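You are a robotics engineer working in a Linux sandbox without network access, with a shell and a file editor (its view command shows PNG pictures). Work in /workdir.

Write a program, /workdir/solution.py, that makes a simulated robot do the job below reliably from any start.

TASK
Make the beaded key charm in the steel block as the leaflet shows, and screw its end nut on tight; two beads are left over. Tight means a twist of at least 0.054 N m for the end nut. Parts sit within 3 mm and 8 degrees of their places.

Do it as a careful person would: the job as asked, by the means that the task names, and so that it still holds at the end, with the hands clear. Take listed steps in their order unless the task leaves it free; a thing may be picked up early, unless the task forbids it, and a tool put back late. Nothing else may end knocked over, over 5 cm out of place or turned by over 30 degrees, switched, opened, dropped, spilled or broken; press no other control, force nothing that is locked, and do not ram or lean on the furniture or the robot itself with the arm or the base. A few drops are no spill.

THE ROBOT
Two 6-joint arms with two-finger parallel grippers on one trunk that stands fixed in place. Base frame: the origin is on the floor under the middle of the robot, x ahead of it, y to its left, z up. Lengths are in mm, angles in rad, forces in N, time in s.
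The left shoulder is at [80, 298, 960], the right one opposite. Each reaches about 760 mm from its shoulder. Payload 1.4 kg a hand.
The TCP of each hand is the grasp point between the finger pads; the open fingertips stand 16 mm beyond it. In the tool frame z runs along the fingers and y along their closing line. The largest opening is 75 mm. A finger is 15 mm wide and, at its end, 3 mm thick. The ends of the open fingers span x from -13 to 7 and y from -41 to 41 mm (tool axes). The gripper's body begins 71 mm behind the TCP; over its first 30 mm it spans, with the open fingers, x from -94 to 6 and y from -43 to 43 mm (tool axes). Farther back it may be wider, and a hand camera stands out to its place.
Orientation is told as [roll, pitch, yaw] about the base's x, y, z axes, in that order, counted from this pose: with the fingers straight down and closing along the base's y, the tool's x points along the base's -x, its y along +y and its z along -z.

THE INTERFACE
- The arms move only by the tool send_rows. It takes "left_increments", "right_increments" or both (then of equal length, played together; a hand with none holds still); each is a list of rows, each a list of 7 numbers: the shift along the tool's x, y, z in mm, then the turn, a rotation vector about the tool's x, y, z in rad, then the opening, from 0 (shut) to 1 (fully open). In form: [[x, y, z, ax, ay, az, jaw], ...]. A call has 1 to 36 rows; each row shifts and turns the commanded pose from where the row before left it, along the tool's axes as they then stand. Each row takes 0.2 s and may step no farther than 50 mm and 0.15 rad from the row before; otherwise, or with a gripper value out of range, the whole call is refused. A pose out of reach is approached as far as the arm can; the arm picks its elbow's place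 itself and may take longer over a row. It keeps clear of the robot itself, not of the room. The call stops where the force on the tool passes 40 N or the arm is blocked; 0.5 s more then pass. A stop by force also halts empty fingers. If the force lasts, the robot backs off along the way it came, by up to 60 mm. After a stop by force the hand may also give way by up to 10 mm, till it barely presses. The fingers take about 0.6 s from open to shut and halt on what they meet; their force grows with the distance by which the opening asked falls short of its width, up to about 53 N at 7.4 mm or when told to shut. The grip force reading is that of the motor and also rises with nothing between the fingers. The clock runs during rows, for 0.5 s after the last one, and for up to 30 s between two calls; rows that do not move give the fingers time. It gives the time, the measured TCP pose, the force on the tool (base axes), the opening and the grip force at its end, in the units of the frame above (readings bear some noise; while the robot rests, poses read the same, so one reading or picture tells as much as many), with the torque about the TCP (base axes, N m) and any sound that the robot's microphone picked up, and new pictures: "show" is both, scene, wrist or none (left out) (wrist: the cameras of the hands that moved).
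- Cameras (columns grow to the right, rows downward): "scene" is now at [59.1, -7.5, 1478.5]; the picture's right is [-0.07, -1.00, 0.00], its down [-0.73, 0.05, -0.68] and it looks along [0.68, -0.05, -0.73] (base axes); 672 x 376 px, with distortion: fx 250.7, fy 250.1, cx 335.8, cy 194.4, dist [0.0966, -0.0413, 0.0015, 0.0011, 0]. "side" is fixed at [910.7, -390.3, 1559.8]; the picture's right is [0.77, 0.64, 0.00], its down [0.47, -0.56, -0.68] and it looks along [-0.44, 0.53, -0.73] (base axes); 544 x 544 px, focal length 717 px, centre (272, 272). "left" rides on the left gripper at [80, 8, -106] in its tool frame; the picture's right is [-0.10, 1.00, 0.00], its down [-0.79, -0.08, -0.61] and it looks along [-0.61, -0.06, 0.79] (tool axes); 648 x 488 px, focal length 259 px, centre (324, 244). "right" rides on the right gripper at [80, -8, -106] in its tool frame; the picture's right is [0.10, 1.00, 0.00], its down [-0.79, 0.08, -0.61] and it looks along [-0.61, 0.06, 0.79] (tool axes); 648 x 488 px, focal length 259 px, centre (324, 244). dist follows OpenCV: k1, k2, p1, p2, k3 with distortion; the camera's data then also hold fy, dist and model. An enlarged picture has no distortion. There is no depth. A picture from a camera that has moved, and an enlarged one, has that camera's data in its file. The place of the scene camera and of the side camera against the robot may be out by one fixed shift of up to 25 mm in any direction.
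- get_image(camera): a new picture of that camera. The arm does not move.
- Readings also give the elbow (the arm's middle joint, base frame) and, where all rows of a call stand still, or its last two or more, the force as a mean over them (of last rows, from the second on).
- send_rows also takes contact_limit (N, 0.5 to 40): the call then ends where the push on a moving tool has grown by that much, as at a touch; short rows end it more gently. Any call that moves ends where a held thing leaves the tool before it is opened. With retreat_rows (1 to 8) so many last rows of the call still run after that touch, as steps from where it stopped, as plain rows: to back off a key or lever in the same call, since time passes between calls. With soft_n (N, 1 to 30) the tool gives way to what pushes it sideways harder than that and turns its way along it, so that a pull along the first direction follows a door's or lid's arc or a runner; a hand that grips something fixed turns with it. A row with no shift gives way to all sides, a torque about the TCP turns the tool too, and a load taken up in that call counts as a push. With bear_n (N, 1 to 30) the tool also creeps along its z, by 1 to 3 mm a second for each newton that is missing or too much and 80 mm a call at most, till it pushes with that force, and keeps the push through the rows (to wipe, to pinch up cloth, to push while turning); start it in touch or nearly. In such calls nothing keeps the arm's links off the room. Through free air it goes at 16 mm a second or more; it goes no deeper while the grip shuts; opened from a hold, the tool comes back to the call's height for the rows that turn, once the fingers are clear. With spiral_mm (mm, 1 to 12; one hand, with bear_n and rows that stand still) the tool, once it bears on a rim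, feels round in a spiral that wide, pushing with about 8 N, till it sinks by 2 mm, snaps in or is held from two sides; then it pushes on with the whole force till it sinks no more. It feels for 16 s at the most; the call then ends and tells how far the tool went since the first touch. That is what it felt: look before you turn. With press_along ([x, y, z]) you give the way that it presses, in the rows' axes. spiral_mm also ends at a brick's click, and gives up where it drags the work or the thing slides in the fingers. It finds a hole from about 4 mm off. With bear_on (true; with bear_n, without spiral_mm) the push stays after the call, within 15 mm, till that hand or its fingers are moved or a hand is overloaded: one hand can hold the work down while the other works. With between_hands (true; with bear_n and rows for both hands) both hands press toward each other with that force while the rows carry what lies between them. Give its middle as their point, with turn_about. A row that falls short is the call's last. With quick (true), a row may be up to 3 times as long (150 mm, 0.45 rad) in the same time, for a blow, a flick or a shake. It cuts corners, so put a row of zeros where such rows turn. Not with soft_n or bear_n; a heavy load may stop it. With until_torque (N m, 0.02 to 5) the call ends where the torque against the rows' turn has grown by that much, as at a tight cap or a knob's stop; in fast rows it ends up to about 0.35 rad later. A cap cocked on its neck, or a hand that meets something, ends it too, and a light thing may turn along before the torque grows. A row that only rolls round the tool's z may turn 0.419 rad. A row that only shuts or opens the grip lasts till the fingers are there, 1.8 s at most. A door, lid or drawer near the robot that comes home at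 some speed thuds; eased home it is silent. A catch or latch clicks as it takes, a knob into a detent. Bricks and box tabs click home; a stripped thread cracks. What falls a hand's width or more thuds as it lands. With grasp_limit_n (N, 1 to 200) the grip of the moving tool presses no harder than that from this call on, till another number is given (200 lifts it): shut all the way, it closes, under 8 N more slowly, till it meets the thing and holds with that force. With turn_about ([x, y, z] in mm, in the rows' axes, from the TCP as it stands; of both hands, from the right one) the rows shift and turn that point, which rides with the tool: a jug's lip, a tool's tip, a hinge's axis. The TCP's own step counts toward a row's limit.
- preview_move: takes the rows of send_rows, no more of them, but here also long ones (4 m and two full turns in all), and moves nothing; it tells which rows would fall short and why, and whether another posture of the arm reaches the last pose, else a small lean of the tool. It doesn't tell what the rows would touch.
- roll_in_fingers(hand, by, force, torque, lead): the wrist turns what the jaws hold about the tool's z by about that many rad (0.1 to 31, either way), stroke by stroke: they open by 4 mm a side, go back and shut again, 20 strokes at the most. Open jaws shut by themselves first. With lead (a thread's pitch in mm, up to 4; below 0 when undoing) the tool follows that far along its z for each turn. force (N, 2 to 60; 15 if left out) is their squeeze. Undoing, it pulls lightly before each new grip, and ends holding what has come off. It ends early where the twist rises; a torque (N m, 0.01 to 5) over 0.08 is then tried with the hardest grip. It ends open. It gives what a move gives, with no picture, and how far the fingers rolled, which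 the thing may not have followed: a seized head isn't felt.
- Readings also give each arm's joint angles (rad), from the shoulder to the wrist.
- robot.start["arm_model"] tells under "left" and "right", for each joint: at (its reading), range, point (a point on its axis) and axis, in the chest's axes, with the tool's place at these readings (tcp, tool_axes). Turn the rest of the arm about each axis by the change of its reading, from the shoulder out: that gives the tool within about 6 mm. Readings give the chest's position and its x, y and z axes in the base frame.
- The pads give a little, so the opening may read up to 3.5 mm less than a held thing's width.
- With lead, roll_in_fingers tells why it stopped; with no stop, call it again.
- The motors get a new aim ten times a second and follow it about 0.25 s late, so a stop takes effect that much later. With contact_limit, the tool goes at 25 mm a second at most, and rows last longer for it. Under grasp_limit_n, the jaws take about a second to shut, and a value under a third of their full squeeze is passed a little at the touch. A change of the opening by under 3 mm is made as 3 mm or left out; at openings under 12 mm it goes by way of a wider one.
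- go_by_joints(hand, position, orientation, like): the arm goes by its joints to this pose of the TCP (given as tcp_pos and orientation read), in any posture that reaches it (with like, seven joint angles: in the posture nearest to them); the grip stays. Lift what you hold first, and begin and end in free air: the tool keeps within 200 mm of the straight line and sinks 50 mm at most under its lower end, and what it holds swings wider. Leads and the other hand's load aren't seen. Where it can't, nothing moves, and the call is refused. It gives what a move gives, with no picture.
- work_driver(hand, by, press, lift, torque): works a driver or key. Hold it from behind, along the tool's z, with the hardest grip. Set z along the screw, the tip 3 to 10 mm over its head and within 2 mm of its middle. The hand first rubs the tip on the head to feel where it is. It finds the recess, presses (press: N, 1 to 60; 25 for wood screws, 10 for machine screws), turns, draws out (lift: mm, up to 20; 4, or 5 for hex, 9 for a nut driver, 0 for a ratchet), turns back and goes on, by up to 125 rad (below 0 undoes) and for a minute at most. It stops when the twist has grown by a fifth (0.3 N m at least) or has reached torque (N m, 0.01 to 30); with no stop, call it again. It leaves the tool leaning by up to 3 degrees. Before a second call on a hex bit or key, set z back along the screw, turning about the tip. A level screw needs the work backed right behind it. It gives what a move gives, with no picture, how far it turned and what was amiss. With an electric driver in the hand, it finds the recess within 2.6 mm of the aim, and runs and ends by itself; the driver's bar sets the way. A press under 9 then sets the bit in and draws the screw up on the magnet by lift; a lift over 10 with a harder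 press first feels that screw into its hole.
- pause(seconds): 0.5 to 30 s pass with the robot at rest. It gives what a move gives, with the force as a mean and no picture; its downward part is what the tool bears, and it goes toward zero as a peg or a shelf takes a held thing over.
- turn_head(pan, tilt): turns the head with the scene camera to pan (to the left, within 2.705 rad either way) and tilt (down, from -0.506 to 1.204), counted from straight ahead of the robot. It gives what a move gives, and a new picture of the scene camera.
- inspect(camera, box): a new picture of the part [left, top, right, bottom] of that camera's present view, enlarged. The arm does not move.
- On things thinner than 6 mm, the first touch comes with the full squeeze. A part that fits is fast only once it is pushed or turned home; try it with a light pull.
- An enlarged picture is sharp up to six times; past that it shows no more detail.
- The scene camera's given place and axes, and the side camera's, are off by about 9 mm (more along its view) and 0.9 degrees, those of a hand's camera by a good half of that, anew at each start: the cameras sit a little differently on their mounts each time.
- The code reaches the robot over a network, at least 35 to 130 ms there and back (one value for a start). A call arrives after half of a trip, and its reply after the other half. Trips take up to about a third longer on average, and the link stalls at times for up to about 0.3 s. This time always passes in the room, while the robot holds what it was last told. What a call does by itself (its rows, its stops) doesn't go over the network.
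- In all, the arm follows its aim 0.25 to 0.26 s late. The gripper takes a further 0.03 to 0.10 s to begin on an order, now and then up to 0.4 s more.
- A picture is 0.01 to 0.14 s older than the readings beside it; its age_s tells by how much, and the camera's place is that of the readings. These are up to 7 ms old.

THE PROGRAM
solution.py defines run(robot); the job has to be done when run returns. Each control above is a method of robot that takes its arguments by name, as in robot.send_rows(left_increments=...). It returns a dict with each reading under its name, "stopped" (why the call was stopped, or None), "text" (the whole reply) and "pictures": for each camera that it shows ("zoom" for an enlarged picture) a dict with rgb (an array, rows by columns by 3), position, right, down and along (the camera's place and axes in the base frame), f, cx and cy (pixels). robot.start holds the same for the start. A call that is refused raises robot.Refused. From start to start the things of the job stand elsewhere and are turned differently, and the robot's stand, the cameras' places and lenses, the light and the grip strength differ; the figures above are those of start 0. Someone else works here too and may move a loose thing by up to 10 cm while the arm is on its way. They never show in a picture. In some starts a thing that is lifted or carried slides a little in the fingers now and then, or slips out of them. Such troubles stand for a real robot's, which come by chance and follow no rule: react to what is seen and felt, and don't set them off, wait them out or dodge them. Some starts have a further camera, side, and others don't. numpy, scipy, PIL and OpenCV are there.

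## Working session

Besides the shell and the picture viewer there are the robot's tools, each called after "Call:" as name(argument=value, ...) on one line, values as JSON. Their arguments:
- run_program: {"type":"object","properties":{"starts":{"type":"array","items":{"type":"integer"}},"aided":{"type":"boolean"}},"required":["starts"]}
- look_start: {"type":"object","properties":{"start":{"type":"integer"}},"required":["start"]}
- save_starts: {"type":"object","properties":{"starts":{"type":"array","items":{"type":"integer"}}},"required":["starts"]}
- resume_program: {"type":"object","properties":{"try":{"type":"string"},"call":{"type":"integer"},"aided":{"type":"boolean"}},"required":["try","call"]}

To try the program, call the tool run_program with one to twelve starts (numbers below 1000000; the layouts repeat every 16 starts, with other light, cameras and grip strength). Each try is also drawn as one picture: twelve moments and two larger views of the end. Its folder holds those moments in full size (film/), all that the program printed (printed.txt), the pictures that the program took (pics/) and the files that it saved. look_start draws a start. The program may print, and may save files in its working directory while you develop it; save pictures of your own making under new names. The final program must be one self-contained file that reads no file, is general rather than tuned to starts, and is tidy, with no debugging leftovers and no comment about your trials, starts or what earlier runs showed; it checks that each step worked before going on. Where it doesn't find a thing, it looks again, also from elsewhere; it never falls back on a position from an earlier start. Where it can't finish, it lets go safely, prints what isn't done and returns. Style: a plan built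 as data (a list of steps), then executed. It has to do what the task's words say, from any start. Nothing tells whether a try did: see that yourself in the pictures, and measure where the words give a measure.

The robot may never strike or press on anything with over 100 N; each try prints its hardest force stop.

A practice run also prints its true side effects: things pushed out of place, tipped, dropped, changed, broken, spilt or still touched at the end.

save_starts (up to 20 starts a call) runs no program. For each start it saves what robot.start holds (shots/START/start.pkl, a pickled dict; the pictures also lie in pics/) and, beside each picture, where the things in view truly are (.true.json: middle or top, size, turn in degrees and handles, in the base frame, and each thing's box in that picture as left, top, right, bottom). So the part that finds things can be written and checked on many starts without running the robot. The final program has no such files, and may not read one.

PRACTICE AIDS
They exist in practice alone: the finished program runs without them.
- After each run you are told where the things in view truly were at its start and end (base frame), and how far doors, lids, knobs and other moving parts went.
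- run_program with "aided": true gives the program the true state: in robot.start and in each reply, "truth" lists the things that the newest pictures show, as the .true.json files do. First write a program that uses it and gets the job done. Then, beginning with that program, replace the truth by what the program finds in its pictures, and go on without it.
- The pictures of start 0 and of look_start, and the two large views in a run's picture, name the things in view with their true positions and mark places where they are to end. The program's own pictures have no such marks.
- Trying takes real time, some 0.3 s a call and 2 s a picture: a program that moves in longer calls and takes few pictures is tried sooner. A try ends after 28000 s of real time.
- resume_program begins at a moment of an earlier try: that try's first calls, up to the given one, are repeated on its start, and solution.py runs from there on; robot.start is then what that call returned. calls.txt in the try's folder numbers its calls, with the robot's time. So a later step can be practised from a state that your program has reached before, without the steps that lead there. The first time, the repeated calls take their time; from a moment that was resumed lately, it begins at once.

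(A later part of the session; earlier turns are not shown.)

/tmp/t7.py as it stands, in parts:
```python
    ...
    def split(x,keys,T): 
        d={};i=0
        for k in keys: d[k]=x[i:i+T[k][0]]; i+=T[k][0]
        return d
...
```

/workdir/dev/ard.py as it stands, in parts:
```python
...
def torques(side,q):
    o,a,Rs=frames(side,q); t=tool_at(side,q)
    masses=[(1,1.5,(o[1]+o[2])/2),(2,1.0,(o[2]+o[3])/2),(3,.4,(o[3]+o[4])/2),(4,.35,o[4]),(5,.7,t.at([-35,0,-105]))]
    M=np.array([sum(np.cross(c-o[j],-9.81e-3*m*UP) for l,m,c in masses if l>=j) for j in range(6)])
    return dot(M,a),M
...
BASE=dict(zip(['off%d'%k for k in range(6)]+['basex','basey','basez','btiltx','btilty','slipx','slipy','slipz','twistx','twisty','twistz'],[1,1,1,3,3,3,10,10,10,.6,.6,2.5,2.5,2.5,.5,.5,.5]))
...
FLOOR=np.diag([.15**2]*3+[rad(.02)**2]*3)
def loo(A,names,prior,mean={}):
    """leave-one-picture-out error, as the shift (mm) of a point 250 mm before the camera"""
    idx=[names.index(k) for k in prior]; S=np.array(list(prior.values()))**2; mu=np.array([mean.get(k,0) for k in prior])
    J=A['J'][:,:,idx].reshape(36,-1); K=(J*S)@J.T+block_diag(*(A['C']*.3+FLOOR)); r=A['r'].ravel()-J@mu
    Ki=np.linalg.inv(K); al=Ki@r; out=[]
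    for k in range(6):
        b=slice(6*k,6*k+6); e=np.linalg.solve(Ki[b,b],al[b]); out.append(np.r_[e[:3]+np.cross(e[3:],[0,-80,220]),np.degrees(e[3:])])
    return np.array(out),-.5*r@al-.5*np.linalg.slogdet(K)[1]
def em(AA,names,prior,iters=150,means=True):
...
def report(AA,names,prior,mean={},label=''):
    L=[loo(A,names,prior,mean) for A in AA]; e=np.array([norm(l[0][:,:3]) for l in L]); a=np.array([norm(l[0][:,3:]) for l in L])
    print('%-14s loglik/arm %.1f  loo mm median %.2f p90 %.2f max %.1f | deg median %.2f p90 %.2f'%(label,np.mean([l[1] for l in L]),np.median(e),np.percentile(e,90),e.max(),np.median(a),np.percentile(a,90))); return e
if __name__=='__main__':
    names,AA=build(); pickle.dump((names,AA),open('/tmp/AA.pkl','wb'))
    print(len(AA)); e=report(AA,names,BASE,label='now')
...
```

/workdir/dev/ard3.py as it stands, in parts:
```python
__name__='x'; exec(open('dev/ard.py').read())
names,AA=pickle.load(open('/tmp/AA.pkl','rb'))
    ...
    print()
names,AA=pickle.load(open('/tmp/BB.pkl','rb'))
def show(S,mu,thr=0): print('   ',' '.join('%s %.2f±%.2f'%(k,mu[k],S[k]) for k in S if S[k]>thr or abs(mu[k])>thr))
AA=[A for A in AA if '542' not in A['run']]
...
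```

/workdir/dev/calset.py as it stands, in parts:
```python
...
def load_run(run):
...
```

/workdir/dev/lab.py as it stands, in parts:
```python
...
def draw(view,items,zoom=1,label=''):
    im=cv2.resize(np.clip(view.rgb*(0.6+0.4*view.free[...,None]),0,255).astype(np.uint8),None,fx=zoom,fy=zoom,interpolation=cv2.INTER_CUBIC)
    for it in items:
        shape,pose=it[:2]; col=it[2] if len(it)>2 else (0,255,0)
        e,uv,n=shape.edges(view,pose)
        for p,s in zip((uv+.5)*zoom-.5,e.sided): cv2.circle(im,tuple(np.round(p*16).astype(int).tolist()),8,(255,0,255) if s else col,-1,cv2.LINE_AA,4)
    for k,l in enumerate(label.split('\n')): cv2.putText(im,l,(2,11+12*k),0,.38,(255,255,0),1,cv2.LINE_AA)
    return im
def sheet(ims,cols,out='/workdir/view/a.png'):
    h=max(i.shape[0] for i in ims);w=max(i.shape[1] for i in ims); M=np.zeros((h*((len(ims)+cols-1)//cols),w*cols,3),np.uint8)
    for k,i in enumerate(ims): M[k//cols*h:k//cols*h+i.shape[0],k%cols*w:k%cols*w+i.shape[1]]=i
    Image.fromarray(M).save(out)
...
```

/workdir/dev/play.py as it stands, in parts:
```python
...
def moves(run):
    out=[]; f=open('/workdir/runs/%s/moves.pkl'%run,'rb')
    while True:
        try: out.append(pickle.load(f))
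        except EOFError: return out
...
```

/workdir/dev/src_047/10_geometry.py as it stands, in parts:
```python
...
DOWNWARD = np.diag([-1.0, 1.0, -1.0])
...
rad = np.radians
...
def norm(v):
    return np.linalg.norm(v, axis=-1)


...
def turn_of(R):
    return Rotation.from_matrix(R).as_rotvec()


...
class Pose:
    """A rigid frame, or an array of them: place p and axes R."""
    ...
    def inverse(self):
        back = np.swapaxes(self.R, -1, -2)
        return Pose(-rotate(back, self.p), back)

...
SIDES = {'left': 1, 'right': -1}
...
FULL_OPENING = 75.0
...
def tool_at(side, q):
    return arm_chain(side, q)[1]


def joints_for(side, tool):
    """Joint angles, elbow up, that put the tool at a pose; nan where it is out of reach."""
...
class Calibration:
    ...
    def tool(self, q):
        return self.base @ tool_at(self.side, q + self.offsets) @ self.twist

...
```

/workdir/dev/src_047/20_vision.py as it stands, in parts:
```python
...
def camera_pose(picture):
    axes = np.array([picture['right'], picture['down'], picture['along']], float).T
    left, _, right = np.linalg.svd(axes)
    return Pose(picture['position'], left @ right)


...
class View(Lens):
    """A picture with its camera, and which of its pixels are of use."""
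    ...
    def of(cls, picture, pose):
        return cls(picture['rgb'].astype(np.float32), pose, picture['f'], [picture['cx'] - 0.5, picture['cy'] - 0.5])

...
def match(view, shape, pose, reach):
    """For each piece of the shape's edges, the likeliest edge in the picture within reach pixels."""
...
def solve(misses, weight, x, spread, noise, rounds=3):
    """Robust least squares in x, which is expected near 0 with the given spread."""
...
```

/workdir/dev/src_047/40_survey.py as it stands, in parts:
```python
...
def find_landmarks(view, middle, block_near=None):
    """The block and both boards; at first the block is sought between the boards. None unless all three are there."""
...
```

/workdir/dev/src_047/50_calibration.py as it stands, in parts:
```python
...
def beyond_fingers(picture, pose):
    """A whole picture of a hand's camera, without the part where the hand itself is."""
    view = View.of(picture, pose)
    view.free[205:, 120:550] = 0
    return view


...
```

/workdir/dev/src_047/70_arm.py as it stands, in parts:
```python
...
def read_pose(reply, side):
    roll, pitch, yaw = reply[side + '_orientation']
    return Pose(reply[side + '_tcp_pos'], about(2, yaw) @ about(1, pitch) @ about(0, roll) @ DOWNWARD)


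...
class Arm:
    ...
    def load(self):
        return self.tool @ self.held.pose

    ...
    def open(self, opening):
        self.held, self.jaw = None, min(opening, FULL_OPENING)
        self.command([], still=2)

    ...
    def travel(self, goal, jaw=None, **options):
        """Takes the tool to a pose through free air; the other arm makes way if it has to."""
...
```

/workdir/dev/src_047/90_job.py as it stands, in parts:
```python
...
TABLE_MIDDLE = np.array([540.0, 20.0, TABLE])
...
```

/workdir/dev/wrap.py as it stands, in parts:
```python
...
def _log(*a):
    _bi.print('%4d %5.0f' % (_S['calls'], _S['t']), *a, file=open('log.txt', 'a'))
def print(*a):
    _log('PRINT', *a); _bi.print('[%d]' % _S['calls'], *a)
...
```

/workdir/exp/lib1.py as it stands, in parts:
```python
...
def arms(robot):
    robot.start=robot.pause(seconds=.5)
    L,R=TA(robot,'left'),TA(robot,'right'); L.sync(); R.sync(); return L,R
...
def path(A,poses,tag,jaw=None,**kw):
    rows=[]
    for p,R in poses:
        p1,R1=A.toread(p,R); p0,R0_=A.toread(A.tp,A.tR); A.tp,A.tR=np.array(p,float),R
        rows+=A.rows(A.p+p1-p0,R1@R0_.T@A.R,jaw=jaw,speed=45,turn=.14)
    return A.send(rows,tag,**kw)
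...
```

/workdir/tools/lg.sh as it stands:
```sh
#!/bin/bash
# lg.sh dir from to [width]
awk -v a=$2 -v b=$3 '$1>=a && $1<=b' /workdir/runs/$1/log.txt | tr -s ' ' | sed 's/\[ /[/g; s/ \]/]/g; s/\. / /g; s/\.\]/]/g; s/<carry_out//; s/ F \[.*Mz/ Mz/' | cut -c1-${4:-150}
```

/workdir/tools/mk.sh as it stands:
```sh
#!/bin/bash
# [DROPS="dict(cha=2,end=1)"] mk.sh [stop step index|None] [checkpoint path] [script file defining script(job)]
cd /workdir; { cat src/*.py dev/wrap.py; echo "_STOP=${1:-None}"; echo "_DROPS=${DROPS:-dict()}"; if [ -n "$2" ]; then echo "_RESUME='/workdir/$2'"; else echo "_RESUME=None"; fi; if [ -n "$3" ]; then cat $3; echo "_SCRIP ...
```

```bash
cd /workdir && cat > dev/ard4.py <<'EOF'
__name__='x'; exec(open('dev/ard.py').read())
names,AA=pickle.load(open('/tmp/AA.pkl','rb')); _,BB=pickle.load(open('/tmp/BB.pkl','rb'))
BB=[A for A in BB if '542' not in A['run']]
P={**BASE,**{k:.3 for k in names if k.startswith(('dir','gain','sag'))}}
S,mu,m=em(BB,names,P,60); report(BB,names,S,mu,'x')
print(' '.join('%s %.2f±%.2f'%(k,mu[k],S[k]) for k in S))
for A in [A for A in AA if '542' in A['run'] and A['side']=='left']:
    import itertools
    print(A['run'],loo(A,names,S,mu)[1])
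    for k in range(6):
        B=dict(A); B['C']=A['C'].copy(); B['C'][k]*=1e5; L=loo(B,names,S,mu)
        idx=[names.index('off%d'%j) for j in range(6)]
        e=L[0][k]; r=np.r_[e[:3]-np.cross(rad(e[3:]),[0,-80,220]),rad(e[3:])]
        print(' without',k,A['q'][k],'loglik %.0f'%L[1],'joint-equivalent',np.linalg.solve(A['J'][k][:,idx],r))
EOF
python dev/ard4.py; tools/lg.sh 048_start542 0 24 200 | grep -v MEM; python - <<'EOF'
import json,glob
for f in sorted(glob.glob('/workdir/runs/047_start542/pics/0[01]*left.json')): print(f[-13:],open(f).read())
EOF
```

```text
x              loglik/arm 72.4  loo mm median 1.07 p90 2.21 max 8.9 | deg median 0.22 p90 0.48
off0 -0.08±0.44 off1 -0.41±0.14 off2 0.19±0.21 off3 0.82±2.75 off4 0.62±1.23 off5 -0.61±2.19 basex 0.40±8.68 basey -0.40±3.13 basez -1.43±2.72 btiltx -0.04±0.22 btilty -0.97±0.18 slipx -0.94±0.56 slipy -0.73±0.63 slipz 1.46±0.90 twistx 0.03±0.24 twisty 0.03±0.37 twistz 0.04±0.29 gain0 0.15±0.11 dir0 -0.11±0.03 gain1 -0.17±0.01 dir1 -0.03±0.02 sag1 0.12±0.00 gain2 0.31±0.07 dir2 -0.01±0.03 sag2 -0.03±0.06 gain3 0.18±0.00 dir3 -0.02±0.04 sag3 0.43±0.14 gain4 0.10±0.01 dir4 -0.06±0.05 sag4 1.23±0.40 gain5 0.03±0.00 dir5 -0.03±0.02 sag5 1.96±1.13
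047_start542 -616.9530174702027
 without 0 [-0.11  0.37  0.01 -0.84 -0.37 -0.22] loglik -268 joint-equivalent [ 1.82 -2.01  2.06 -1.69 -1.89 -1.05]
 without 1 [-0.76  0.1   0.34 -0.94  0.3   0.06] loglik -595 joint-equivalent [ 0.18  1.41 -1.31  0.36 -0.4  -0.37]
 without 2 [-0.4  -0.35  0.85 -1.29  0.27  0.52] loglik -280 joint-equivalent [-2.51  0.26  1.43 -0.15  2.65  1.72]
 without 3 [-0.48  0.32 -0.22 -0.48  0.37  0.76] loglik -479 joint-equivalent [-0.35  0.83 -1.28  0.16 -0.08  0.36]
 without 4 [-0.48  0.82 -0.74 -0.23  0.19  0.81] loglik -195 joint-equivalent [-0.18 -2.18  5.17 -2.21 -0.2  -0.02]
 without 5 [-0.95  0.28  0.12 -0.33  0.78  1.69] loglik -108 joint-equivalent [ 0.81  0.22 -2.94 -0.7   0.2  -1.25]
048_start542 -250.7067227985048
 without 0 [-0.11  0.37  0.02 -0.84 -0.38 -0.22] loglik -116 joint-equivalent [ 0.94 -1.01  0.49 -0.62 -0.78 -0.4 ]
 without 1 [-0.76  0.1   0.34 -0.94  0.3   0.06] loglik -251 joint-equivalent [ 0.35  0.18 -0.43  0.18 -0.85 -0.41]
 without 2 [-0.4  -0.35  0.85 -1.28  0.28  0.53] loglik -158 joint-equivalent [-1.25 -0.1   1.61 -1.07  1.06  0.87]
 without 3 [-0.96  0.28  0.14 -0.34  0.77  1.69] loglik -134 joint-equivalent [ 0.23 -0.83 -0.09 -1.06  0.35 -0.66]
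 without 4 [-0.48  0.8  -0.73 -0.24  0.19  0.81] loglik 41 joint-equivalent [-0.17 -1.68  4.54 -1.68  0.21  0.05]
 without 5 [-0.46  0.44 -0.38 -0.33 -0.02 -1.64] loglik -209 joint-equivalent [-0.06  1.75 -3.74  2.02  0.73  0.24]
 0 0 STEP measure the robot against the block and the boards cpu 0
 0 0 CHECKPOINT measure the robot against the block and the boards
 1 2 r park<park<calibrate 4 at [234.6 -350.8 999.7] yl -0 0 lag [0.4 0.8 0.3] [0.2 0.2 0] o 75.0 0 Mz 0.06
 2 4 l park<park<calibrate 7 at [233.2 350.8 1001.1] yl 0 -0 lag [1.8 -0.8 -1.1] [-0.2 -0.2 0] o 75.0 0 Mz 0.01
 11 10 l travel<calibrate<new 10 at [480.7 201 942.9] yl -31 31 lag [-0.7 -1 2.1] [0.1 0.3 0] o 75.0 0 Mz 0.00
 12 13 l travel<calibrate<new 7 at [357.4 80.8 945.7] yl -29 30 lag [2.6 -0.8 -0.7] [-0.6 -0.4 -0.2] o 75.0 0 Mz -0.08
 13 15 l travel<calibrate<new 8 at [361.1 199.6 944.7] yl 10 46 lag [-1.1 0.4 0.3] [0.1 -0 -0.1] o 75.0 0 Mz -0.02
 14 18 l travel<calibrate<new 11 at [319.3 79.7 944.8] yl 40 45 lag [0.7 0.3 0.2] [0.2 -0.2 -0.1] o 75.0 0 Mz 0.03
 15 21 l travel<calibrate<new 9 at [477.6 82.3 940.6] yl 20 15 lag [2.4 -2.3 4.4] [-0.3 -0.2 0.1] o 75.0 0 Mz 0.07
 16 26 l travel<calibrate<new 23 at [479.9 138.3 1011.4] yl -106 0 lag [0.1 1.7 -1.4] [0.1 0.3 0.4] o 75.0 0 Mz 0.10
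 17 31 l park<calibrate<new 20 at [235 439.4 1001.8] yl -0 0 lag [-0 0.6 -1.8] [0.1 0.1 0.1] o 75.0 0 Mz -0.05
 18 34 r travel<calibrate<new 10 at [479.7 -201.3 945.3] yl 31 31 lag [0.3 1.3 -0.3] [0.1 -0.2 -0] o 75.0 0 Mz 0.00
 19 36 r travel<calibrate<new 7 at [400.5 -20.4 1011.6] yl 20 30 lag [-0.5 0.4 -1.6] [-0.3 0.1 0.1] o 75.0 0 Mz 0.06
 20 39 r travel<calibrate<new 7 at [478.1 -78 942] yl -20 15 lag [1.9 -2 3] [0.4 -0.1 0.2] o 75.0 0 Mz 0.08
 21 41 r travel<calibrate<new 9 at [321.9 -82 945.4] yl -40 45 lag [-1.9 2 -0.4] [-0.4 0.2 -0.2] o 75.0 0 Mz 0.05
 22 44 r travel<calibrate<new 10 at [360.7 39.7 943.6] yl 11 46 lag [-0.7 0.3 1.4] [0.1 0.1 -0] o 75.0 0 Mz -0.03
 23 47 r travel<calibrate<new 9 at [399.7 -201 946.2] yl -9 46 lag [0.3 1 -1.2] [0 0.1 -0.1] o 75.0 0 Mz -0.03
 24 50 r park<calibrate<new 11 at [235.6 -439.7 1002.4] yl -0 -0 lag [-0.6 -0.3 -2.4] [0.1 -0 0.1] o 75.0 0 Mz -0.01
 24 50 block [555.4 23 740] leaflet [705.3 42.7 740] [0.5 -0.6 0.3 7.1 -1.8 0.8] [0.1 0.8 -0.3 -3.7 1.6 -2]
 24 50 STEP find the parts cpu 9
 24 50 CHECKPOINT find the parts
000_left.json {"position": [286.8, 240.5, 1067.3], "right": [0.0987, 0.995, -0.0144], "down": [0.7799, -0.0684, 0.6221], "along": [0.618, -0.0727, -0.7829], "f": 258.9, "cx": 324.0, "cy": 244.0, "age_s": 0.033}
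011_left.json {"position": [381.2, 274.9, 989.0], "right": [0.5307, 0.8294, -0.175], "down": [0.3806, -0.0487, 0.9235], "along": [0.7573, -0.5566, -0.3414], "f": 258.9, "cx": 324.0, "cy": 244.0, "age_s": 0.021}
012_left.json {"position": [251.2, 142.5, 997.4], "right": [0.5848, 0.7636, 0.2737], "down": [0.1599, -0.4393, 0.884], "along": [0.7953, -0.4732, -0.379], "f": 258.9, "cx": 324.0, "cy": 244.0, "age_s": 0.022}
014_left.json {"position": [228.8, 189.3, 959.5], "right": [-0.0887, 0.9892, -0.1171], "down": [0.0862, 0.1249, 0.9884], "along": [0.9924, 0.0776, -0.0963], "f": 258.9, "cx": 324.0, "cy": 244.0, "age_s": 0.047}
015_left.json {"position": [323.1, 105.4, 1061.6], "right": [-0.2578, 0.9653, 0.0433], "down": [0.3789, 0.0598, 0.9235], "along": [0.8888, 0.2545, -0.3811], "f": 258.9, "cx": 324.0, "cy": 244.0, "age_s": 0.048}
017_left.json {"position": [377.7, 53.7, 1019.8], "right": [-0.2514, 0.9672, 0.0367], "down": [0.6064, 0.1279, 0.7849], "along": [0.7544, 0.2196, -0.6186], "f": 258.9, "cx": 324.0, "cy": 244.0, "age_s": 0.049}
018_left.json {"position": [217.0, 0.1, 971.0], "right": [-0.5891, 0.8067, 0.0477], "down": [0.1306, 0.0368, 0.9907], "along": [0.7974, 0.5899, -0.1271], "f": 258.9, "cx": 324.0, "cy": 244.0, "age_s": 0.05}
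```

```bash
cd /workdir && cat > dev/ard5.py <<'EOF'
__name__='x'; exec(open('dev/calset.py').read())
ims=[]
for run,ks in (('047_start542',(4,5,3)),('048_start542',(4,3,8))):
    D=pickle.load(open('dev/calset/'+run+'.pkl','rb')); hp,given,shots=load_run('runs/'+run)
    shapes=[l[0] for l in find_landmarks(View.of(hp[0],given),TABLE_MIDDLE,None)]
    lm=[(s,Pose(*p)) for s,p in zip(shapes,D['lm'])]
    for k in ks:
        d=D['shots'][k]; ims.append(draw(beyond_fingers(shots[k][2],Pose(d['p'],d['R'])),lm,1.6,'%s %d %s'%(run,k,d['sup'].round()))[60:380,:760])
sheet([ims[i] for i in (0,3,1,4,2,5)],2)
EOF
python dev/ard5.py
```

```text
(no output)
```

View /workdir/view/a.png

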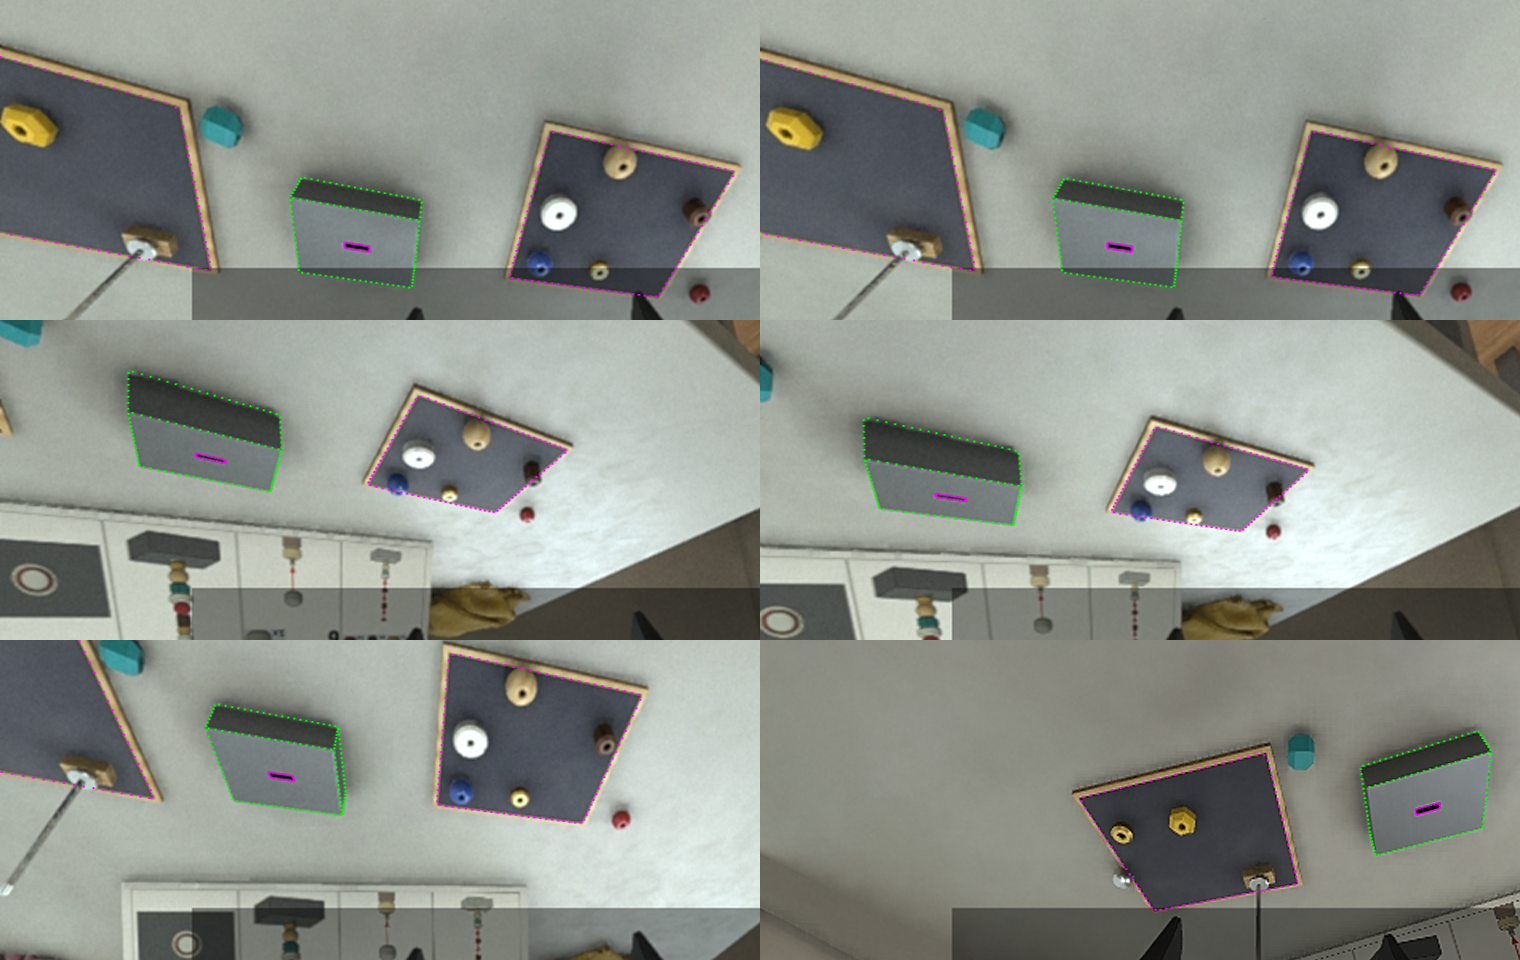

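```bash
cd /workdir && cat > dev/ard6.py <<'EOF'
__name__='x'; exec(open('dev/ard.py').read())
import itertools
names,AA=pickle.load(open('/tmp/AA.pkl','rb')); _,BB=pickle.load(open('/tmp/BB.pkl','rb'))
BB=[A for A in BB if '542' not in A['run']]
P={**BASE,**{k:.3 for k in names if k.startswith(('dir','gain','sag'))}}
S,mu,m=em(BB,names,P,60)
def extra(A,items):
    B=dict(A); cols=[]
    for k,n in items:
        c=np.zeros((6,6,1)); c[k,:,0]=A['J'][k][:,names.index(n)]; cols.append(c)
    B['J']=np.concatenate([A['J']]+cols,2); N=names+['e%d'%i for i in range(len(items))]
    S2={**S,**{'e%d'%i:(2 if n.startswith('off') else 10) for i,(k,n) in enumerate(items)}}
    idx=[N.index(k) for k in S2]; V=np.array(list(S2.values()))**2; m0=np.array([mu.get(k,0) for k in S2])
    J=B['J'][:,:,idx].reshape(36,-1); K=(J*V)@J.T+block_diag(*(A['C']*.3+FLOOR)); r=A['r'].ravel()-J@m0; al=np.linalg.solve(K,r)
    return -.5*r@al-.5*np.linalg.slogdet(K)[1],(V*(J.T@al))[-len(items):]
I=[(k,n) for k in range(6) for n in ['off%d'%j for j in range(6)]+['basex','basey','basez']]
for A in [A for A in AA if '542' in A['run'] and A['side']=='left']:
    print(A['run'])
    for n in (1,2):
        R=sorted([(*extra(A,c),c) for c in itertools.combinations(I,n)],key=lambda t:-t[0])[:4]
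        for r in R: print('  %.0f'%r[0],r[1],r[2])
    print([torques('left',q+rad([0,0,0,7,-1.5,0]))[0] for q in A['q']])
    for free in S:
        v=loo(A,names,{**S,free:max(S[free]*8,1.5)},mu)[1]
        if v>loo(A,names,S,mu)[1]*.55: print('   free',free,round(v))
L=np.array([loo(A,names,S,mu)[1] for A in BB]); print([(BB[k]['run'],BB[k]['side'],round(L[k])) for k in np.argsort(L)[:8]])
EOF
python dev/ard6.py
```

```text
047_start542
  -125 [-2.66] ((5, 'off2'),)
  -219 [1.31] ((4, 'off2'),)
  -248 [-1.97] ((5, 'off1'),)
  -291 [1.36] ((4, 'off3'),)
  24 [ 0.88 -2.03] ((4, 'off2'), (5, 'off2'))
  8 [ 1.08 -1.59] ((4, 'off2'), (5, 'off1'))
  -4 [ 1.19 -1.76] ((4, 'off3'), (5, 'off1'))
  -5 [ 0.86 -2.22] ((2, 'off2'), (5, 'off2'))
[array([ 0.  ,  8.17,  5.14,  0.37,  0.14, -0.02]), array([ 0.  ,  5.97,  5.15,  0.42, -0.1 ,  0.01]), array([ 0.  ,  2.6 ,  5.43,  0.77, -0.06, -0.01]), array([ 0.  ,  7.7 ,  5.06,  0.29, -0.1 ,  0.  ]), array([ 0.  , 10.82,  4.76,  0.  , -0.02,  0.01]), array([ 0.  ,  6.81,  4.54, -0.23, -0.24,  0.01])]
048_start542
  61 [1.6] ((4, 'off2'),)
  -15 [1.12] ((4, 'off1'),)
  -26 [1.75] ((4, 'off3'),)
  -107 [-8.22] ((4, 'basez'),)
  61 [-1.75  1.53] ((2, 'basez'), (4, 'off2'))
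  61 [ 1.55 -6.55] ((4, 'off3'), (4, 'basez'))
  60 [ 1.56 -1.32] ((4, 'off2'), (4, 'basex'))
  60 [0.17 1.57] ((0, 'off0'), (4, 'off2'))
[array([ 0.  ,  8.13,  5.15,  0.37,  0.14, -0.02]), array([ 0.  ,  5.99,  5.15,  0.42, -0.1 ,  0.01]), array([ 0.  ,  2.61,  5.42,  0.77, -0.06, -0.01]), array([ 0.  ,  6.83,  4.5 , -0.25, -0.24,  0.01]), array([ 0.  , 10.75,  4.78,  0.03, -0.03,  0.  ]), array([ 0.  ,  8.47,  4.95,  0.2 , -0.04,  0.01])]
[('029_start62', 'left', -89), ('029_start58', 'right', -14), ('042_start429', 'right', 29), ('039_start318', 'left', 40), ('042_start430', 'right', 42), ('042_start430', 'left', 50), ('033_start94', 'left', 51), ('047_start536', 'right', 52)]
```

```bash
cd /workdir && cat > dev/ard7.py <<'EOF'
__name__='x'; exec(open('dev/ard.py').read())
names,AA=pickle.load(open('/tmp/AA.pkl','rb')); _,BB=pickle.load(open('/tmp/BB.pkl','rb'))
BB=[A for A in BB if '542' not in A['run']]
P={**BASE,**{k:.3 for k in names if k.startswith(('dir','gain','sag'))}}
S,mu,m=em(BB,names,P,60)
def joint(group):
    idx=[names.index(k) for k in S]; V=np.array(list(S.values()))**2; m0=np.array([mu[k] for k in S])
    J=np.concatenate([A['J'] for A in group]); C=np.concatenate([A['C']*(1e5 if False else 1) for A in group]); r=np.concatenate([A['r'] for A in group]).ravel()
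    sup=np.concatenate([A['sup'] for A in group]); C=np.where((sup<420)[:,None,None],C*0+np.eye(6)*1e4,C)
    n=len(J); Jb=J[:,:,idx].reshape(6*n,-1); r=r-Jb@m0
    G=block_diag(*[A['J'][:,:,[names.index(k) for k in ('basex','basey','btiltz')]].reshape(36,3)*[4,4,.5] for A in group])
    K=(Jb*V)@Jb.T+block_diag(*(C*.3+FLOOR))+G@G.T; best=[]
    for j in range(6):
        E=block_diag(*J[:,:,[names.index('off%d'%j)]]); K2=K+E@E.T; al=np.linalg.solve(K2,r); best.append((-.5*r@al-.5*np.linalg.slogdet(K2)[1],j,E.T@al))
    print([A['run'] for A in group],group[0]['side'],[round(b[0]) for b in best]); _,j,d=max(best,key=lambda b:b[0])
    q=np.concatenate([A['q'] for A in group]); ages=sum([A['age'] for A in group],[]); park=joints_for(group[0]['side'],Pose([235,350*SIDES[group[0]['side']],1000],DOWNWARD))
    for k in range(n): print('   joint',j,'dev %+.2f'%d[k],'q',q[k],'dq',q[k]-(q[k-1] if k%6 else park),ages[k])
for st,side in (('542','left'),('62','left'),('58','right')): joint([A for A in AA if A['run'].endswith('start'+st) and A['side']==side])
EOF
python dev/ard7.py
```

```text
['047_start542', '048_start542'] left [-1272, -67, 89, -363, -1041, -834]
   joint 2 dev -0.27 q [-0.11  0.37  0.01 -0.84 -0.37 -0.22] dq [-0.33  0.55 -0.33 -0.68 -0.37  0.  ] 0.021
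   joint 2 dev -0.18 q [-0.76  0.1   0.34 -0.94  0.3   0.06] dq [-0.65 -0.28  0.33 -0.1   0.67  0.28] 0.022
   joint 2 dev +0.10 q [-0.4  -0.35  0.85 -1.29  0.27  0.52] dq [ 0.36 -0.45  0.51 -0.35 -0.02  0.46] 0.047
   joint 2 dev -0.15 q [-0.48  0.32 -0.22 -0.48  0.37  0.76] dq [-0.08  0.67 -1.07  0.81  0.1   0.23] 0.048
   joint 2 dev +0.54 q [-0.48  0.82 -0.74 -0.23  0.19  0.81] dq [-0.    0.5  -0.52  0.24 -0.18  0.06] 0.049
   joint 2 dev -2.16 q [-0.95  0.28  0.12 -0.33  0.78  1.69] dq [-0.47 -0.54  0.86 -0.1   0.59  0.88] 0.05
   joint 2 dev -0.17 q [-0.11  0.37  0.02 -0.84 -0.38 -0.22] dq [-0.33  0.55 -0.32 -0.68 -0.38  0.  ] 0.047
   joint 2 dev -0.01 q [-0.76  0.1   0.34 -0.94  0.3   0.06] dq [-0.65 -0.27  0.32 -0.09  0.67  0.28] 0.025
   joint 2 dev +0.16 q [-0.4  -0.35  0.85 -1.28  0.28  0.53] dq [ 0.36 -0.45  0.51 -0.35 -0.02  0.47] 0.036
   joint 2 dev -0.31 q [-0.96  0.28  0.14 -0.34  0.77  1.69] dq [-0.56  0.63 -0.71  0.94  0.5   1.16] 0.047
   joint 2 dev +1.26 q [-0.48  0.8  -0.73 -0.24  0.19  0.81] dq [ 0.48  0.52 -0.87  0.1  -0.58 -0.88] 0.025
   joint 2 dev -0.19 q [-0.46  0.44 -0.38 -0.33 -0.02 -1.64] dq [ 0.02 -0.37  0.36 -0.09 -0.21 -2.45] 0.043
['029_start62', '031_start62', '033_start62'] left [-265, 109, 216, 53, -197, -281]
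   joint 2 dev -0.31 q [-0.11  0.37  0.   -0.83 -0.37 -0.22] dq [-0.34  0.55 -0.34 -0.67 -0.37  0.  ] 0.05
   joint 2 dev -0.30 q [-0.34 -0.19  0.74 -1.34  0.23  0.48] dq [-0.23 -0.56  0.74 -0.51  0.6   0.7 ] 0.034
   joint 2 dev -0.20 q [-0.67  0.27  0.16 -1.01  0.09  0.57] dq [-0.33  0.46 -0.58  0.33 -0.14  0.09] 0.027
   joint 2 dev -0.03 q [-0.83  0.9  -0.82 -0.45  0.71  1.04] dq [-0.16  0.63 -0.97  0.56  0.62  0.47] 0.045
   joint 2 dev -0.12 q [-0.87  0.35  0.05 -0.39  0.78  1.56] dq [-0.04 -0.55  0.86  0.05  0.07  0.52] 0.03
   joint 2 dev +0.78 q [-0.4   0.72 -0.83 -0.23 -0.14  0.39] dq [ 0.47  0.37 -0.87  0.16 -0.92 -1.18] 0.028
   joint 2 dev -0.30 q [-0.11  0.37  0.   -0.83 -0.38 -0.22] dq [-0.34  0.55 -0.34 -0.67 -0.38  0.  ] 0.02
   joint 2 dev -0.31 q [-0.34 -0.19  0.74 -1.34  0.23  0.48] dq [-0.23 -0.56  0.74 -0.51  0.61  0.7 ] 0.037
   joint 2 dev -0.17 q [-0.67  0.28  0.14 -1.    0.09  0.57] dq [-0.33  0.47 -0.59  0.34 -0.14  0.09] 0.031
   joint 2 dev +0.03 q [-0.83  0.88 -0.79 -0.47  0.71  1.04] dq [-0.16  0.6  -0.94  0.53  0.61  0.47] 0.027
   joint 2 dev -0.09 q [-0.87  0.35  0.05 -0.39  0.78  1.57] dq [-0.04 -0.53  0.84  0.08  0.08  0.53] 0.045
   joint 2 dev +1.22 q [-0.4   0.73 -0.85 -0.23 -0.14  0.38] dq [ 0.47  0.38 -0.89  0.15 -0.92 -1.18] 0.019
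   joint 2 dev -0.30 q [ 0.    0.43 -0.12 -0.65 -0.16  0.34] dq [-0.22  0.61 -0.45 -0.49 -0.16  0.56] 0.049
   joint 2 dev -0.22 q [-0.64  0.22  0.28 -1.17  0.44  0.49] dq [-0.65 -0.21  0.4  -0.51  0.6   0.16] 0.033
   joint 2 dev -0.30 q [-0.34 -0.19  0.74 -1.33  0.24  0.48] dq [ 0.31 -0.41  0.46 -0.17 -0.2  -0.02] 0.048
   joint 2 dev -0.28 q [-0.54  0.39 -0.31 -0.41  0.49  0.53] dq [-0.21  0.59 -1.05  0.92  0.25  0.06] 0.035
   joint 2 dev +0.02 q [-0.83  0.9  -0.81 -0.46  0.71  1.04] dq [-0.29  0.5  -0.5  -0.05  0.22  0.51] 0.029
   joint 2 dev -0.13 q [-0.77  0.21  0.19 -0.55  0.56  1.7 ] dq [ 0.06 -0.69  1.   -0.09 -0.15  0.66] 0.025
['029_start58', '031_start58'] right [72, 59, 67, 50, 44, 43]
   joint 0 dev -0.04 q [ 0.31 -0.54  0.96 -1.25  0.04 -0.22] dq [ 0.53 -0.36  0.63 -1.09  0.04 -0.44] 0.042
   joint 0 dev +0.06 q [ 1.04 -0.13  0.68 -1.24 -0.47 -0.75] dq [ 0.73  0.41 -0.29  0.01 -0.51 -0.53] 0.018
   joint 0 dev -0.10 q [ 0.27  0.28  0.1  -0.6   0.15 -0.99] dq [-0.77  0.41 -0.58  0.64  0.62 -0.24] 0.034
   joint 0 dev -0.01 q [ 0.79  0.87 -0.87 -0.19 -0.18 -0.77] dq [ 0.52  0.59 -0.97  0.42 -0.33  0.22] 0.031
   joint 0 dev +0.48 q [ 1.28  0.19  0.27 -0.42 -0.82 -1.88] dq [ 0.48 -0.68  1.14 -0.24 -0.64 -1.11] 0.026
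   joint 0 dev -0.04 q [ 0.11  0.35  0.   -0.4   0.57  1.89] dq [-1.16  0.17 -0.27  0.02  1.39  3.77] 0.017
   joint 0 dev -0.05 q [ 0.11  0.52 -0.23 -0.4   0.23 -0.47] dq [ 0.34  0.69 -0.57 -0.24  0.23 -0.7 ] 0.015
   joint 0 dev -0.07 q [ 0.61 -0.09  0.29 -0.77  0.13 -0.23] dq [ 0.5  -0.61  0.52 -0.37 -0.1   0.24] 0.023
   joint 0 dev -0.03 q [ 0.36 -0.36  0.87 -1.32 -0.02  0.24] dq [-0.25 -0.27  0.58 -0.56 -0.15  0.47] 0.024
   joint 0 dev -0.13 q [ 0.11  0.35 -0.   -0.4   0.58  1.9 ] dq [-0.24  0.71 -0.87  0.92  0.6   1.67] 0.02
   joint 0 dev +0.02 q [ 0.79  0.86 -0.85 -0.2  -0.18 -0.76] dq [ 0.67  0.51 -0.85  0.2  -0.76 -2.67] 0.021
   joint 0 dev +0.05 q [ 0.94  0.2   0.2  -0.67 -0.52 -1.49] dq [ 0.15 -0.66  1.05 -0.47 -0.34 -0.73] 0.037
```

```bash
cd /workdir && cat > dev/s_settle.py <<'EOF'
def script(job):
    arm=job.arms[0]; robot=arm.robot
    A=np.array([-0.48,0.82,-0.74,-0.23,0.19,0.81]); B=np.array([-0.95,0.28,0.12,-0.33,0.78,1.69]); C=np.array([-0.48,0.32,-0.22,-0.48,0.37,0.76])
    def grey(p): return cv2.cvtColor(p['rgb'],cv2.COLOR_RGB2GRAY)[:200].astype(np.float32)
    for name,q in (('C',C),('A',A),('B',B),('A',A),('B',B),('C',C)):
        r=arm.travel(arm.calibration.tool(q),FULL_OPENING,show='wrist'); out=[r]
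        for k in range(3):
            out.append(robot.get_image(camera='left'))
        robot.pause(seconds=1.0); out.append(robot.get_image(camera='left'))
        last=out[-1]['pictures']['left']
        _log(name,r['text'][:200].replace('\n',' | '))
        for o in out:
            p=o['pictures']['left']; d=camera_pose(last).inverse()@camera_pose(p)
            _log('  t %.2f age %.3f'%(o.get('time_s',-1)-r['time_s'],p.get('age_s',-1)),'cam',d.p,np.degrees(turn_of(d.R))*10,'px',np.round(cv2.phaseCorrelate(grey(last),grey(p))[0],1))
    _log(list(out[-1]))
EOF
tools/mk.sh None runs/048_start542/cp_0.pkl dev/s_settle.py; ls runs/048_start542/cp_*
```

```text
runs/048_start542/cp_0.pkl
runs/048_start542/cp_103.pkl
runs/048_start542/cp_116.pkl
runs/048_start542/cp_141.pkl
runs/048_start542/cp_24.pkl
runs/048_start542/cp_31.pkl
runs/048_start542/cp_44.pkl
runs/048_start542/cp_64.pkl
runs/048_start542/cp_76.pkl
```

Call:
run_program(starts=[542], aided=true)

```text
start 542: the program ran to its end; ended at 28 s after 36 calls; force stops 0; side effects: none; picture: runs/050_start542/film.png
truly, at the start (base frame, mm): charm bar middle [593.0, -121.0, 810.0], turned -95.0 degrees; brass spacer bead middle [559.0, 206.0, 751.0], turned -89.0 degrees; round birch bead middle [469.0, 183.0, 755.0], turned 18.0 degrees; teal faceted bead middle [505.0, -60.0, 750.0], turned 162.0 degrees; white disc bead middle [515.0, 155.0, 751.0], turned 68.0 degrees; round red bead middle [569.0, 313.0, 748.0], turned -110.0 degrees; walnut barrel bead middle [492.0, 257.0, 756.0], turned -89.0 degrees; brass spacer bead middle [521.0, -207.0, 751.0], turned -95.0 degrees; end nut middle [559.0, -233.0, 753.0], turned 160.0 degrees; bead board middle [523.0, 205.0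, 743.0], turned -89.0 degrees; round blue bead middle [560.0, 154.0, 754.0], turned -89.0 degrees; slotted steel block middle [562.0, 18.0, 754.0], turned -90.0 degrees; yellow faceted bead middle [525.0, -158.0, 753.0], turned -95.0 degrees
truly, at the end (base frame, mm): charm bar middle [593.0, -121.0, 810.0], turned -95.0 degrees; brass spacer bead middle [559.0, 206.0, 751.0], turned -89.0 degrees; round birch bead middle [469.0, 183.0, 755.0], turned 18.0 degrees; teal faceted bead middle [505.0, -60.0, 750.0], turned 162.0 degrees; white disc bead middle [515.0, 155.0, 751.0], turned 68.0 degrees; round red bead middle [569.0, 313.0, 748.0], turned -110.0 degrees; walnut barrel bead middle [492.0, 257.0, 756.0], turned -89.0 degrees; brass spacer bead middle [521.0, -207.0, 751.0], turned -95.0 degrees; end nut middle [559.0, -233.0, 753.0], turned 160.0 degrees; round blue bead middle [560.0, 154.0, 754.0], turned -89.0 degrees; bead board middle [523.0, 205.0, 743.0], turned -89.0 degrees; slotted steel block middle [562.0, 18.0, 754.0], turned -90.0 degrees; yellow faceted bead middle [525.0, -158.0, 753.0], turned -95.0 degrees; leaflet middle [805.0, 53.0, 873.0], turned -82.0 degrees; bar board middle [555.0, -158.0, 748.0], turned -95.0 degrees
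```

```bash
cd /workdir && tools/lg.sh 050_start542 0 200 170 | grep -v MEM; cat runs/050_start542/printed.txt
```

```text
 1 2 l travel<script<run 6 at [438.4 135.5 1009.8] yl 20 30 lag [2 2.4 1.3] [-0.1 -0.3 0] o 75.0 0 Mz -0.03
 6 4 C time_s: 2.0 | left_tcp_pos: [438.4, 135.5, 1009.8] | left_orientation: [-0.009, -0.519, 0.353] | left_force: [-1.2, 0.7, -0.8] | left_moment: [-0.03, 0.05, -0.03] 
 6 4 t 0.00 age 0.018 cam [-0 -0.1 0] [0.1 0.2 0.1] px [-0.1 0.2]
 6 4 t -3.00 age 0.035 cam [-0 -0.1 0] [0.1 0.1 0.1] px [-0 0.1]
 6 4 t -3.00 age 0.041 cam [-0 -0.1 0] [0.1 0 0.1] px [-0.1 0.1]
 6 4 t -3.00 age 0.035 cam [-0 -0.1 0] [0.1 0 0.1] px [-0.1 0.1]
 6 4 t -3.00 age 0.046 cam [0 0 0] [0 0 0] px [0 0]
 7 6 l travel<script<run 5 at [474.8 84 931.3] yl 21 14 lag [0.7 -0.2 3.9] [-0.2 -0.2 -0] o 75.0 0 Mz -0.01
 12 8 A time_s: 6.1 | left_tcp_pos: [474.8, 84.0, 931.3] | left_orientation: [0.026, -0.239, 0.341] | left_force: [-7.8, 4.0, -3.4] | left_moment: [0.0, -0.1, -0.01] | le
 12 8 t 0.00 age 0.025 cam [0.4 -2 0] [3.9 1.8 3] px [-6 9.7]
 12 8 t -7.10 age 0.031 cam [1.1 -1.4 1] [3.2 2.3 1.9] px [-3.6 5.4]
 12 8 t -7.10 age 0.038 cam [0.3 -0.7 0.5] [1.3 0.9 0.7] px [-1.3 1.9]
 12 8 t -7.10 age 0.044 cam [-0 -0.2 0.1] [0.1 0 0.1] px [-0.1 0.1]
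 12 8 t -7.10 age 0.023 cam [0 0 0] [0 0 0] px [0 0]
 13 11 l travel<script<run 8 at [325.2 80.7 956.7] yl 40 45 lag [-2.4 -0.5 -5.9] [0.2 0.4 0] o 75.0 0 Mz 0.01
 18 13 B time_s: 10.8 | left_tcp_pos: [325.2, 80.7, 956.7] | left_orientation: [-0.03, -0.784, 0.726] | left_force: [1.3, -3.7, 3.0] | left_moment: [0.04, 0.09, 0.01] | l
 18 13 t 0.00 age 0.034 cam [-1.9 2.6 -0.3] [-0.1 -0.4 -4.8] px [0.6 9]
 18 13 t -11.80 age 0.050 cam [-1.2 2.3 -0.2] [0 -0.4 -3.4] px [4.4 -4.1]
 18 13 t -11.80 age 0.033 cam [-0 0.3 0] [0 0.1 -0.1] px [0.2 -0.3]
 18 13 t -11.80 age 0.050 cam [-0 0.2 0.1] [0 0.1 0] px [-0 -0.1]
 18 13 t -11.80 age 0.018 cam [0 0 0] [0 0 0] px [0 -0]
 19 16 l travel<script<run 8 at [470.1 87.9 924.4] yl 21 13 lag [5.4 -4.1 10.8] [-0.9 -1.4 -0] o 75.0 0 Mz -0.04
 24 18 A time_s: 15.7 | left_tcp_pos: [470.1, 87.9, 924.4] | left_orientation: [0.045, -0.222, 0.337] | left_force: [2.5, -1.4, -2.7] | left_moment: [0.11, 0.09, -0.04] |
 24 18 t 0.00 age 0.019 cam [0.8 -2.8 0.7] [6.1 2.9 3.2] px [-3.9 6.4]
 24 18 t -16.70 age 0.026 cam [0.3 -1.5 0.2] [3.2 1.5 2.1] px [-2.2 4.2]
 24 18 t -16.70 age 0.042 cam [0 -0.1 -0] [0.3 0.1 0.2] px [-0.1 0.2]
 24 18 t -16.70 age 0.049 cam [0 -0.1 -0] [0.3 0.2 0.2] px [-0.1 0.2]
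 24 18 t -16.70 age 0.051 cam [0 0 0] [0 0 0] px [0 0]
 25 21 l travel<script<run 9 at [326.7 79.1 955.2] yl 40 45 lag [-3.9 1.1 -4.4] [0.7 0.7 0.1] o 75.0 0 Mz 0.03
 30 23 B time_s: 20.6 | left_tcp_pos: [326.7, 79.1, 955.2] | left_orientation: [-0.044, -0.784, 0.735] | left_force: [2.4, -3.9, 1.4] | left_moment: [0.01, 0.07, 0.03] | 
 30 23 t 0.00 age 0.038 cam [-0.1 0.2 -0] [-0 -0 -0.7] px [0.1 -0.1]
 30 23 t -21.60 age 0.021 cam [-0.1 0.1 0] [0 -0 -0.3] px [0.1 -0.1]
 30 23 t -21.60 age 0.028 cam [0 0.1 -0] [0 -0 -0.2] px [0.1 -0.1]
 30 23 t -21.60 age 0.035 cam [0 0.1 -0] [0 -0 -0.2] px [0.1 -0.1]
 30 23 t -21.60 age 0.036 cam [0 0 0] [0 0 0] px [0 0]
 31 26 l travel<script<run 9 at [442.3 138 1011.8] yl 20 30 lag [-1.9 -0.1 -0.7] [0.2 0.5 -0.1] o 75.0 0 Mz 0.01
 36 28 C time_s: 25.5 | left_tcp_pos: [442.3, 138.0, 1011.8] | left_orientation: [-0.021, -0.531, 0.361] | left_force: [-2.4, 1.3, -0.6] | left_moment: [0.02, -0.04, 0.01
 36 28 t 0.00 age 0.024 cam [0 0 0] [0.1 -0.1 0] px [-0 0.1]
 36 28 t -26.50 age 0.030 cam [0 0 0] [0 -0 0.1] px [-0 0.1]
 36 28 t -26.50 age 0.037 cam [0 0 0] [0 0 0] px [-0 0.1]
 36 28 t -26.50 age 0.044 cam [0 0 0] [0 0 0] px [-0 0.1]
 36 28 t -26.50 age 0.022 cam [0 0 0] [0 0 0] px [0 0]
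 36 28 ['stopped', 'text', 'taken', 'truth', 'pictures']
 36 28 END cpu 1
```

```bash
cd /workdir && cat > dev/swing.py <<'EOF'
exec(open('dev/lab.py').read())
import re,collections
S0=pickle.load(open('shots/542/start.pkl','rb'))
EYES={s:read_pose(S0,s).inverse()@camera_pose(S0['pictures'][s]) for s in SIDES}
R=collections.defaultdict(list)
for run in sorted(sum([glob.glob('runs/%s_start*'%p) for p in sys.argv[1:]],[])):
    if not os.path.exists(run+'/moves.pkl'): continue
    f=open(run+'/moves.pkl','rb'); M=[]
    while True:
        try: M.append(pickle.load(f))
        except EOFError: break
    L=[l for l in open(run+'/log.txt') if re.match(r' *\d+ +\d+ +[lr] \S+ \d+ at',l)]
    if len(L)!=len(M): print('skip',run); continue
    cmd=[(int(l.split()[0]),m) for l,m in zip(L,M)]
    ins=[int(l.split()[0]) for l in open(run+'/calls.txt') if 'inspect' in l]
    files=sorted(glob.glob(run+'/pics/*_zoom.json'),key=lambda f:int(f.split('/')[-1].split('_')[0]))
    for c,f in zip(ins,files):
        p=json.load(open(f))
        if p['position'][2]>1400: continue
        best=None
        for side in SIDES:
            last=[(n,m) for n,m in cmd if n<c and m[0]==side]
            if not last: continue
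            n,m=last[-1]; cam=tool_at(side,m[5])@EYES[side]; d=norm(cam.p-p['position'])
            if best is None or d<best[0]: best=(d,np.degrees(norm(turn_of(cam.R.T@camera_pose(p).R))),side,n,m)
        d,a,side,n,m=best
        R[[x for x in m[1] if x!='move'][0]].append((a,d,run[5:],c,side,c-n))
for k,v in R.items():
    a=np.array([x[0] for x in v]); print(k,len(v),'deg pct 50/90/99',np.percentile(a,[50,90,99]),'>0.35:',(a>.35).sum(),[('%.1f'%x[0],'%.0f'%x[1],x[2][4:],x[3],x[4][0]) for x in sorted(v)[::-1][:5]])
EOF
python dev/swing.py 029 031 032 033 038 040 041 048
```

```text
travel 3584 deg pct 50/90/99 [0.18 0.27 0.38] >0.35: 52 [('0.9', '5', 'start62', 617, 'l'), ('0.5', '2', 'start320', 142, 'l'), ('0.5', '2', 'start92', 669, 'r'), ('0.5', '4', 'start62', 422, 'l'), ('0.5', '2', 'start55', 306, 'r')]
settle 410 deg pct 50/90/99 [0.17 0.27 0.43] >0.35: 13 [('0.6', '3', 'start62', 432, 'l'), ('0.6', '3', 'start62', 430, 'l'), ('0.4', '1', 'start318', 368, 'r'), ('0.4', '1', 'start318', 209, 'l'), ('0.4', '1', 'start320', 184, 'r')]
shift 431 deg pct 50/90/99 [0.17 0.26 0.36] >0.35: 5 [('0.4', '1', 'start317', 103, 'r'), ('0.4', '0', 'start318', 371, 'r'), ('0.4', '1', 'start318', 428, 'r'), ('0.4', '0', 'start318', 377, 'r'), ('0.4', '2', 'start89', 48, 'r')]
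creep 352 deg pct 50/90/99 [0.17 0.26 0.33] >0.35: 3 [('0.5', '1', 'start318', 184, 'r'), ('0.4', '1', 'start318', 283, 'l'), ('0.4', '2', 'start92', 549, 'r'), ('0.3', '2', 'start81', 168, 'r'), ('0.3', '1', 'start55', 133, 'l')]
tighten 37 deg pct 50/90/99 [0.18 0.26 0.28] >0.35: 0 [('0.3', '1', 'start204', 574, 'l'), ('0.3', '1', 'start213', 477, 'l'), ('0.3', '0', 'start209', 580, 'r'), ('0.3', '1', 'start318', 580, 'l'), ('0.3', '0', 'start91', 484, 'l')]
insert 43 deg pct 50/90/99 [0.17 0.25 0.32] >0.35: 0 [('0.3', '1', 'start92', 268, 'r'), ('0.3', '1', 'start56', 213, 'r'), ('0.3', '1', 'start84', 397, 'r'), ('0.3', '0', 'start318', 398, 'r'), ('0.2', '1', 'start83', 282, 'l')]
```

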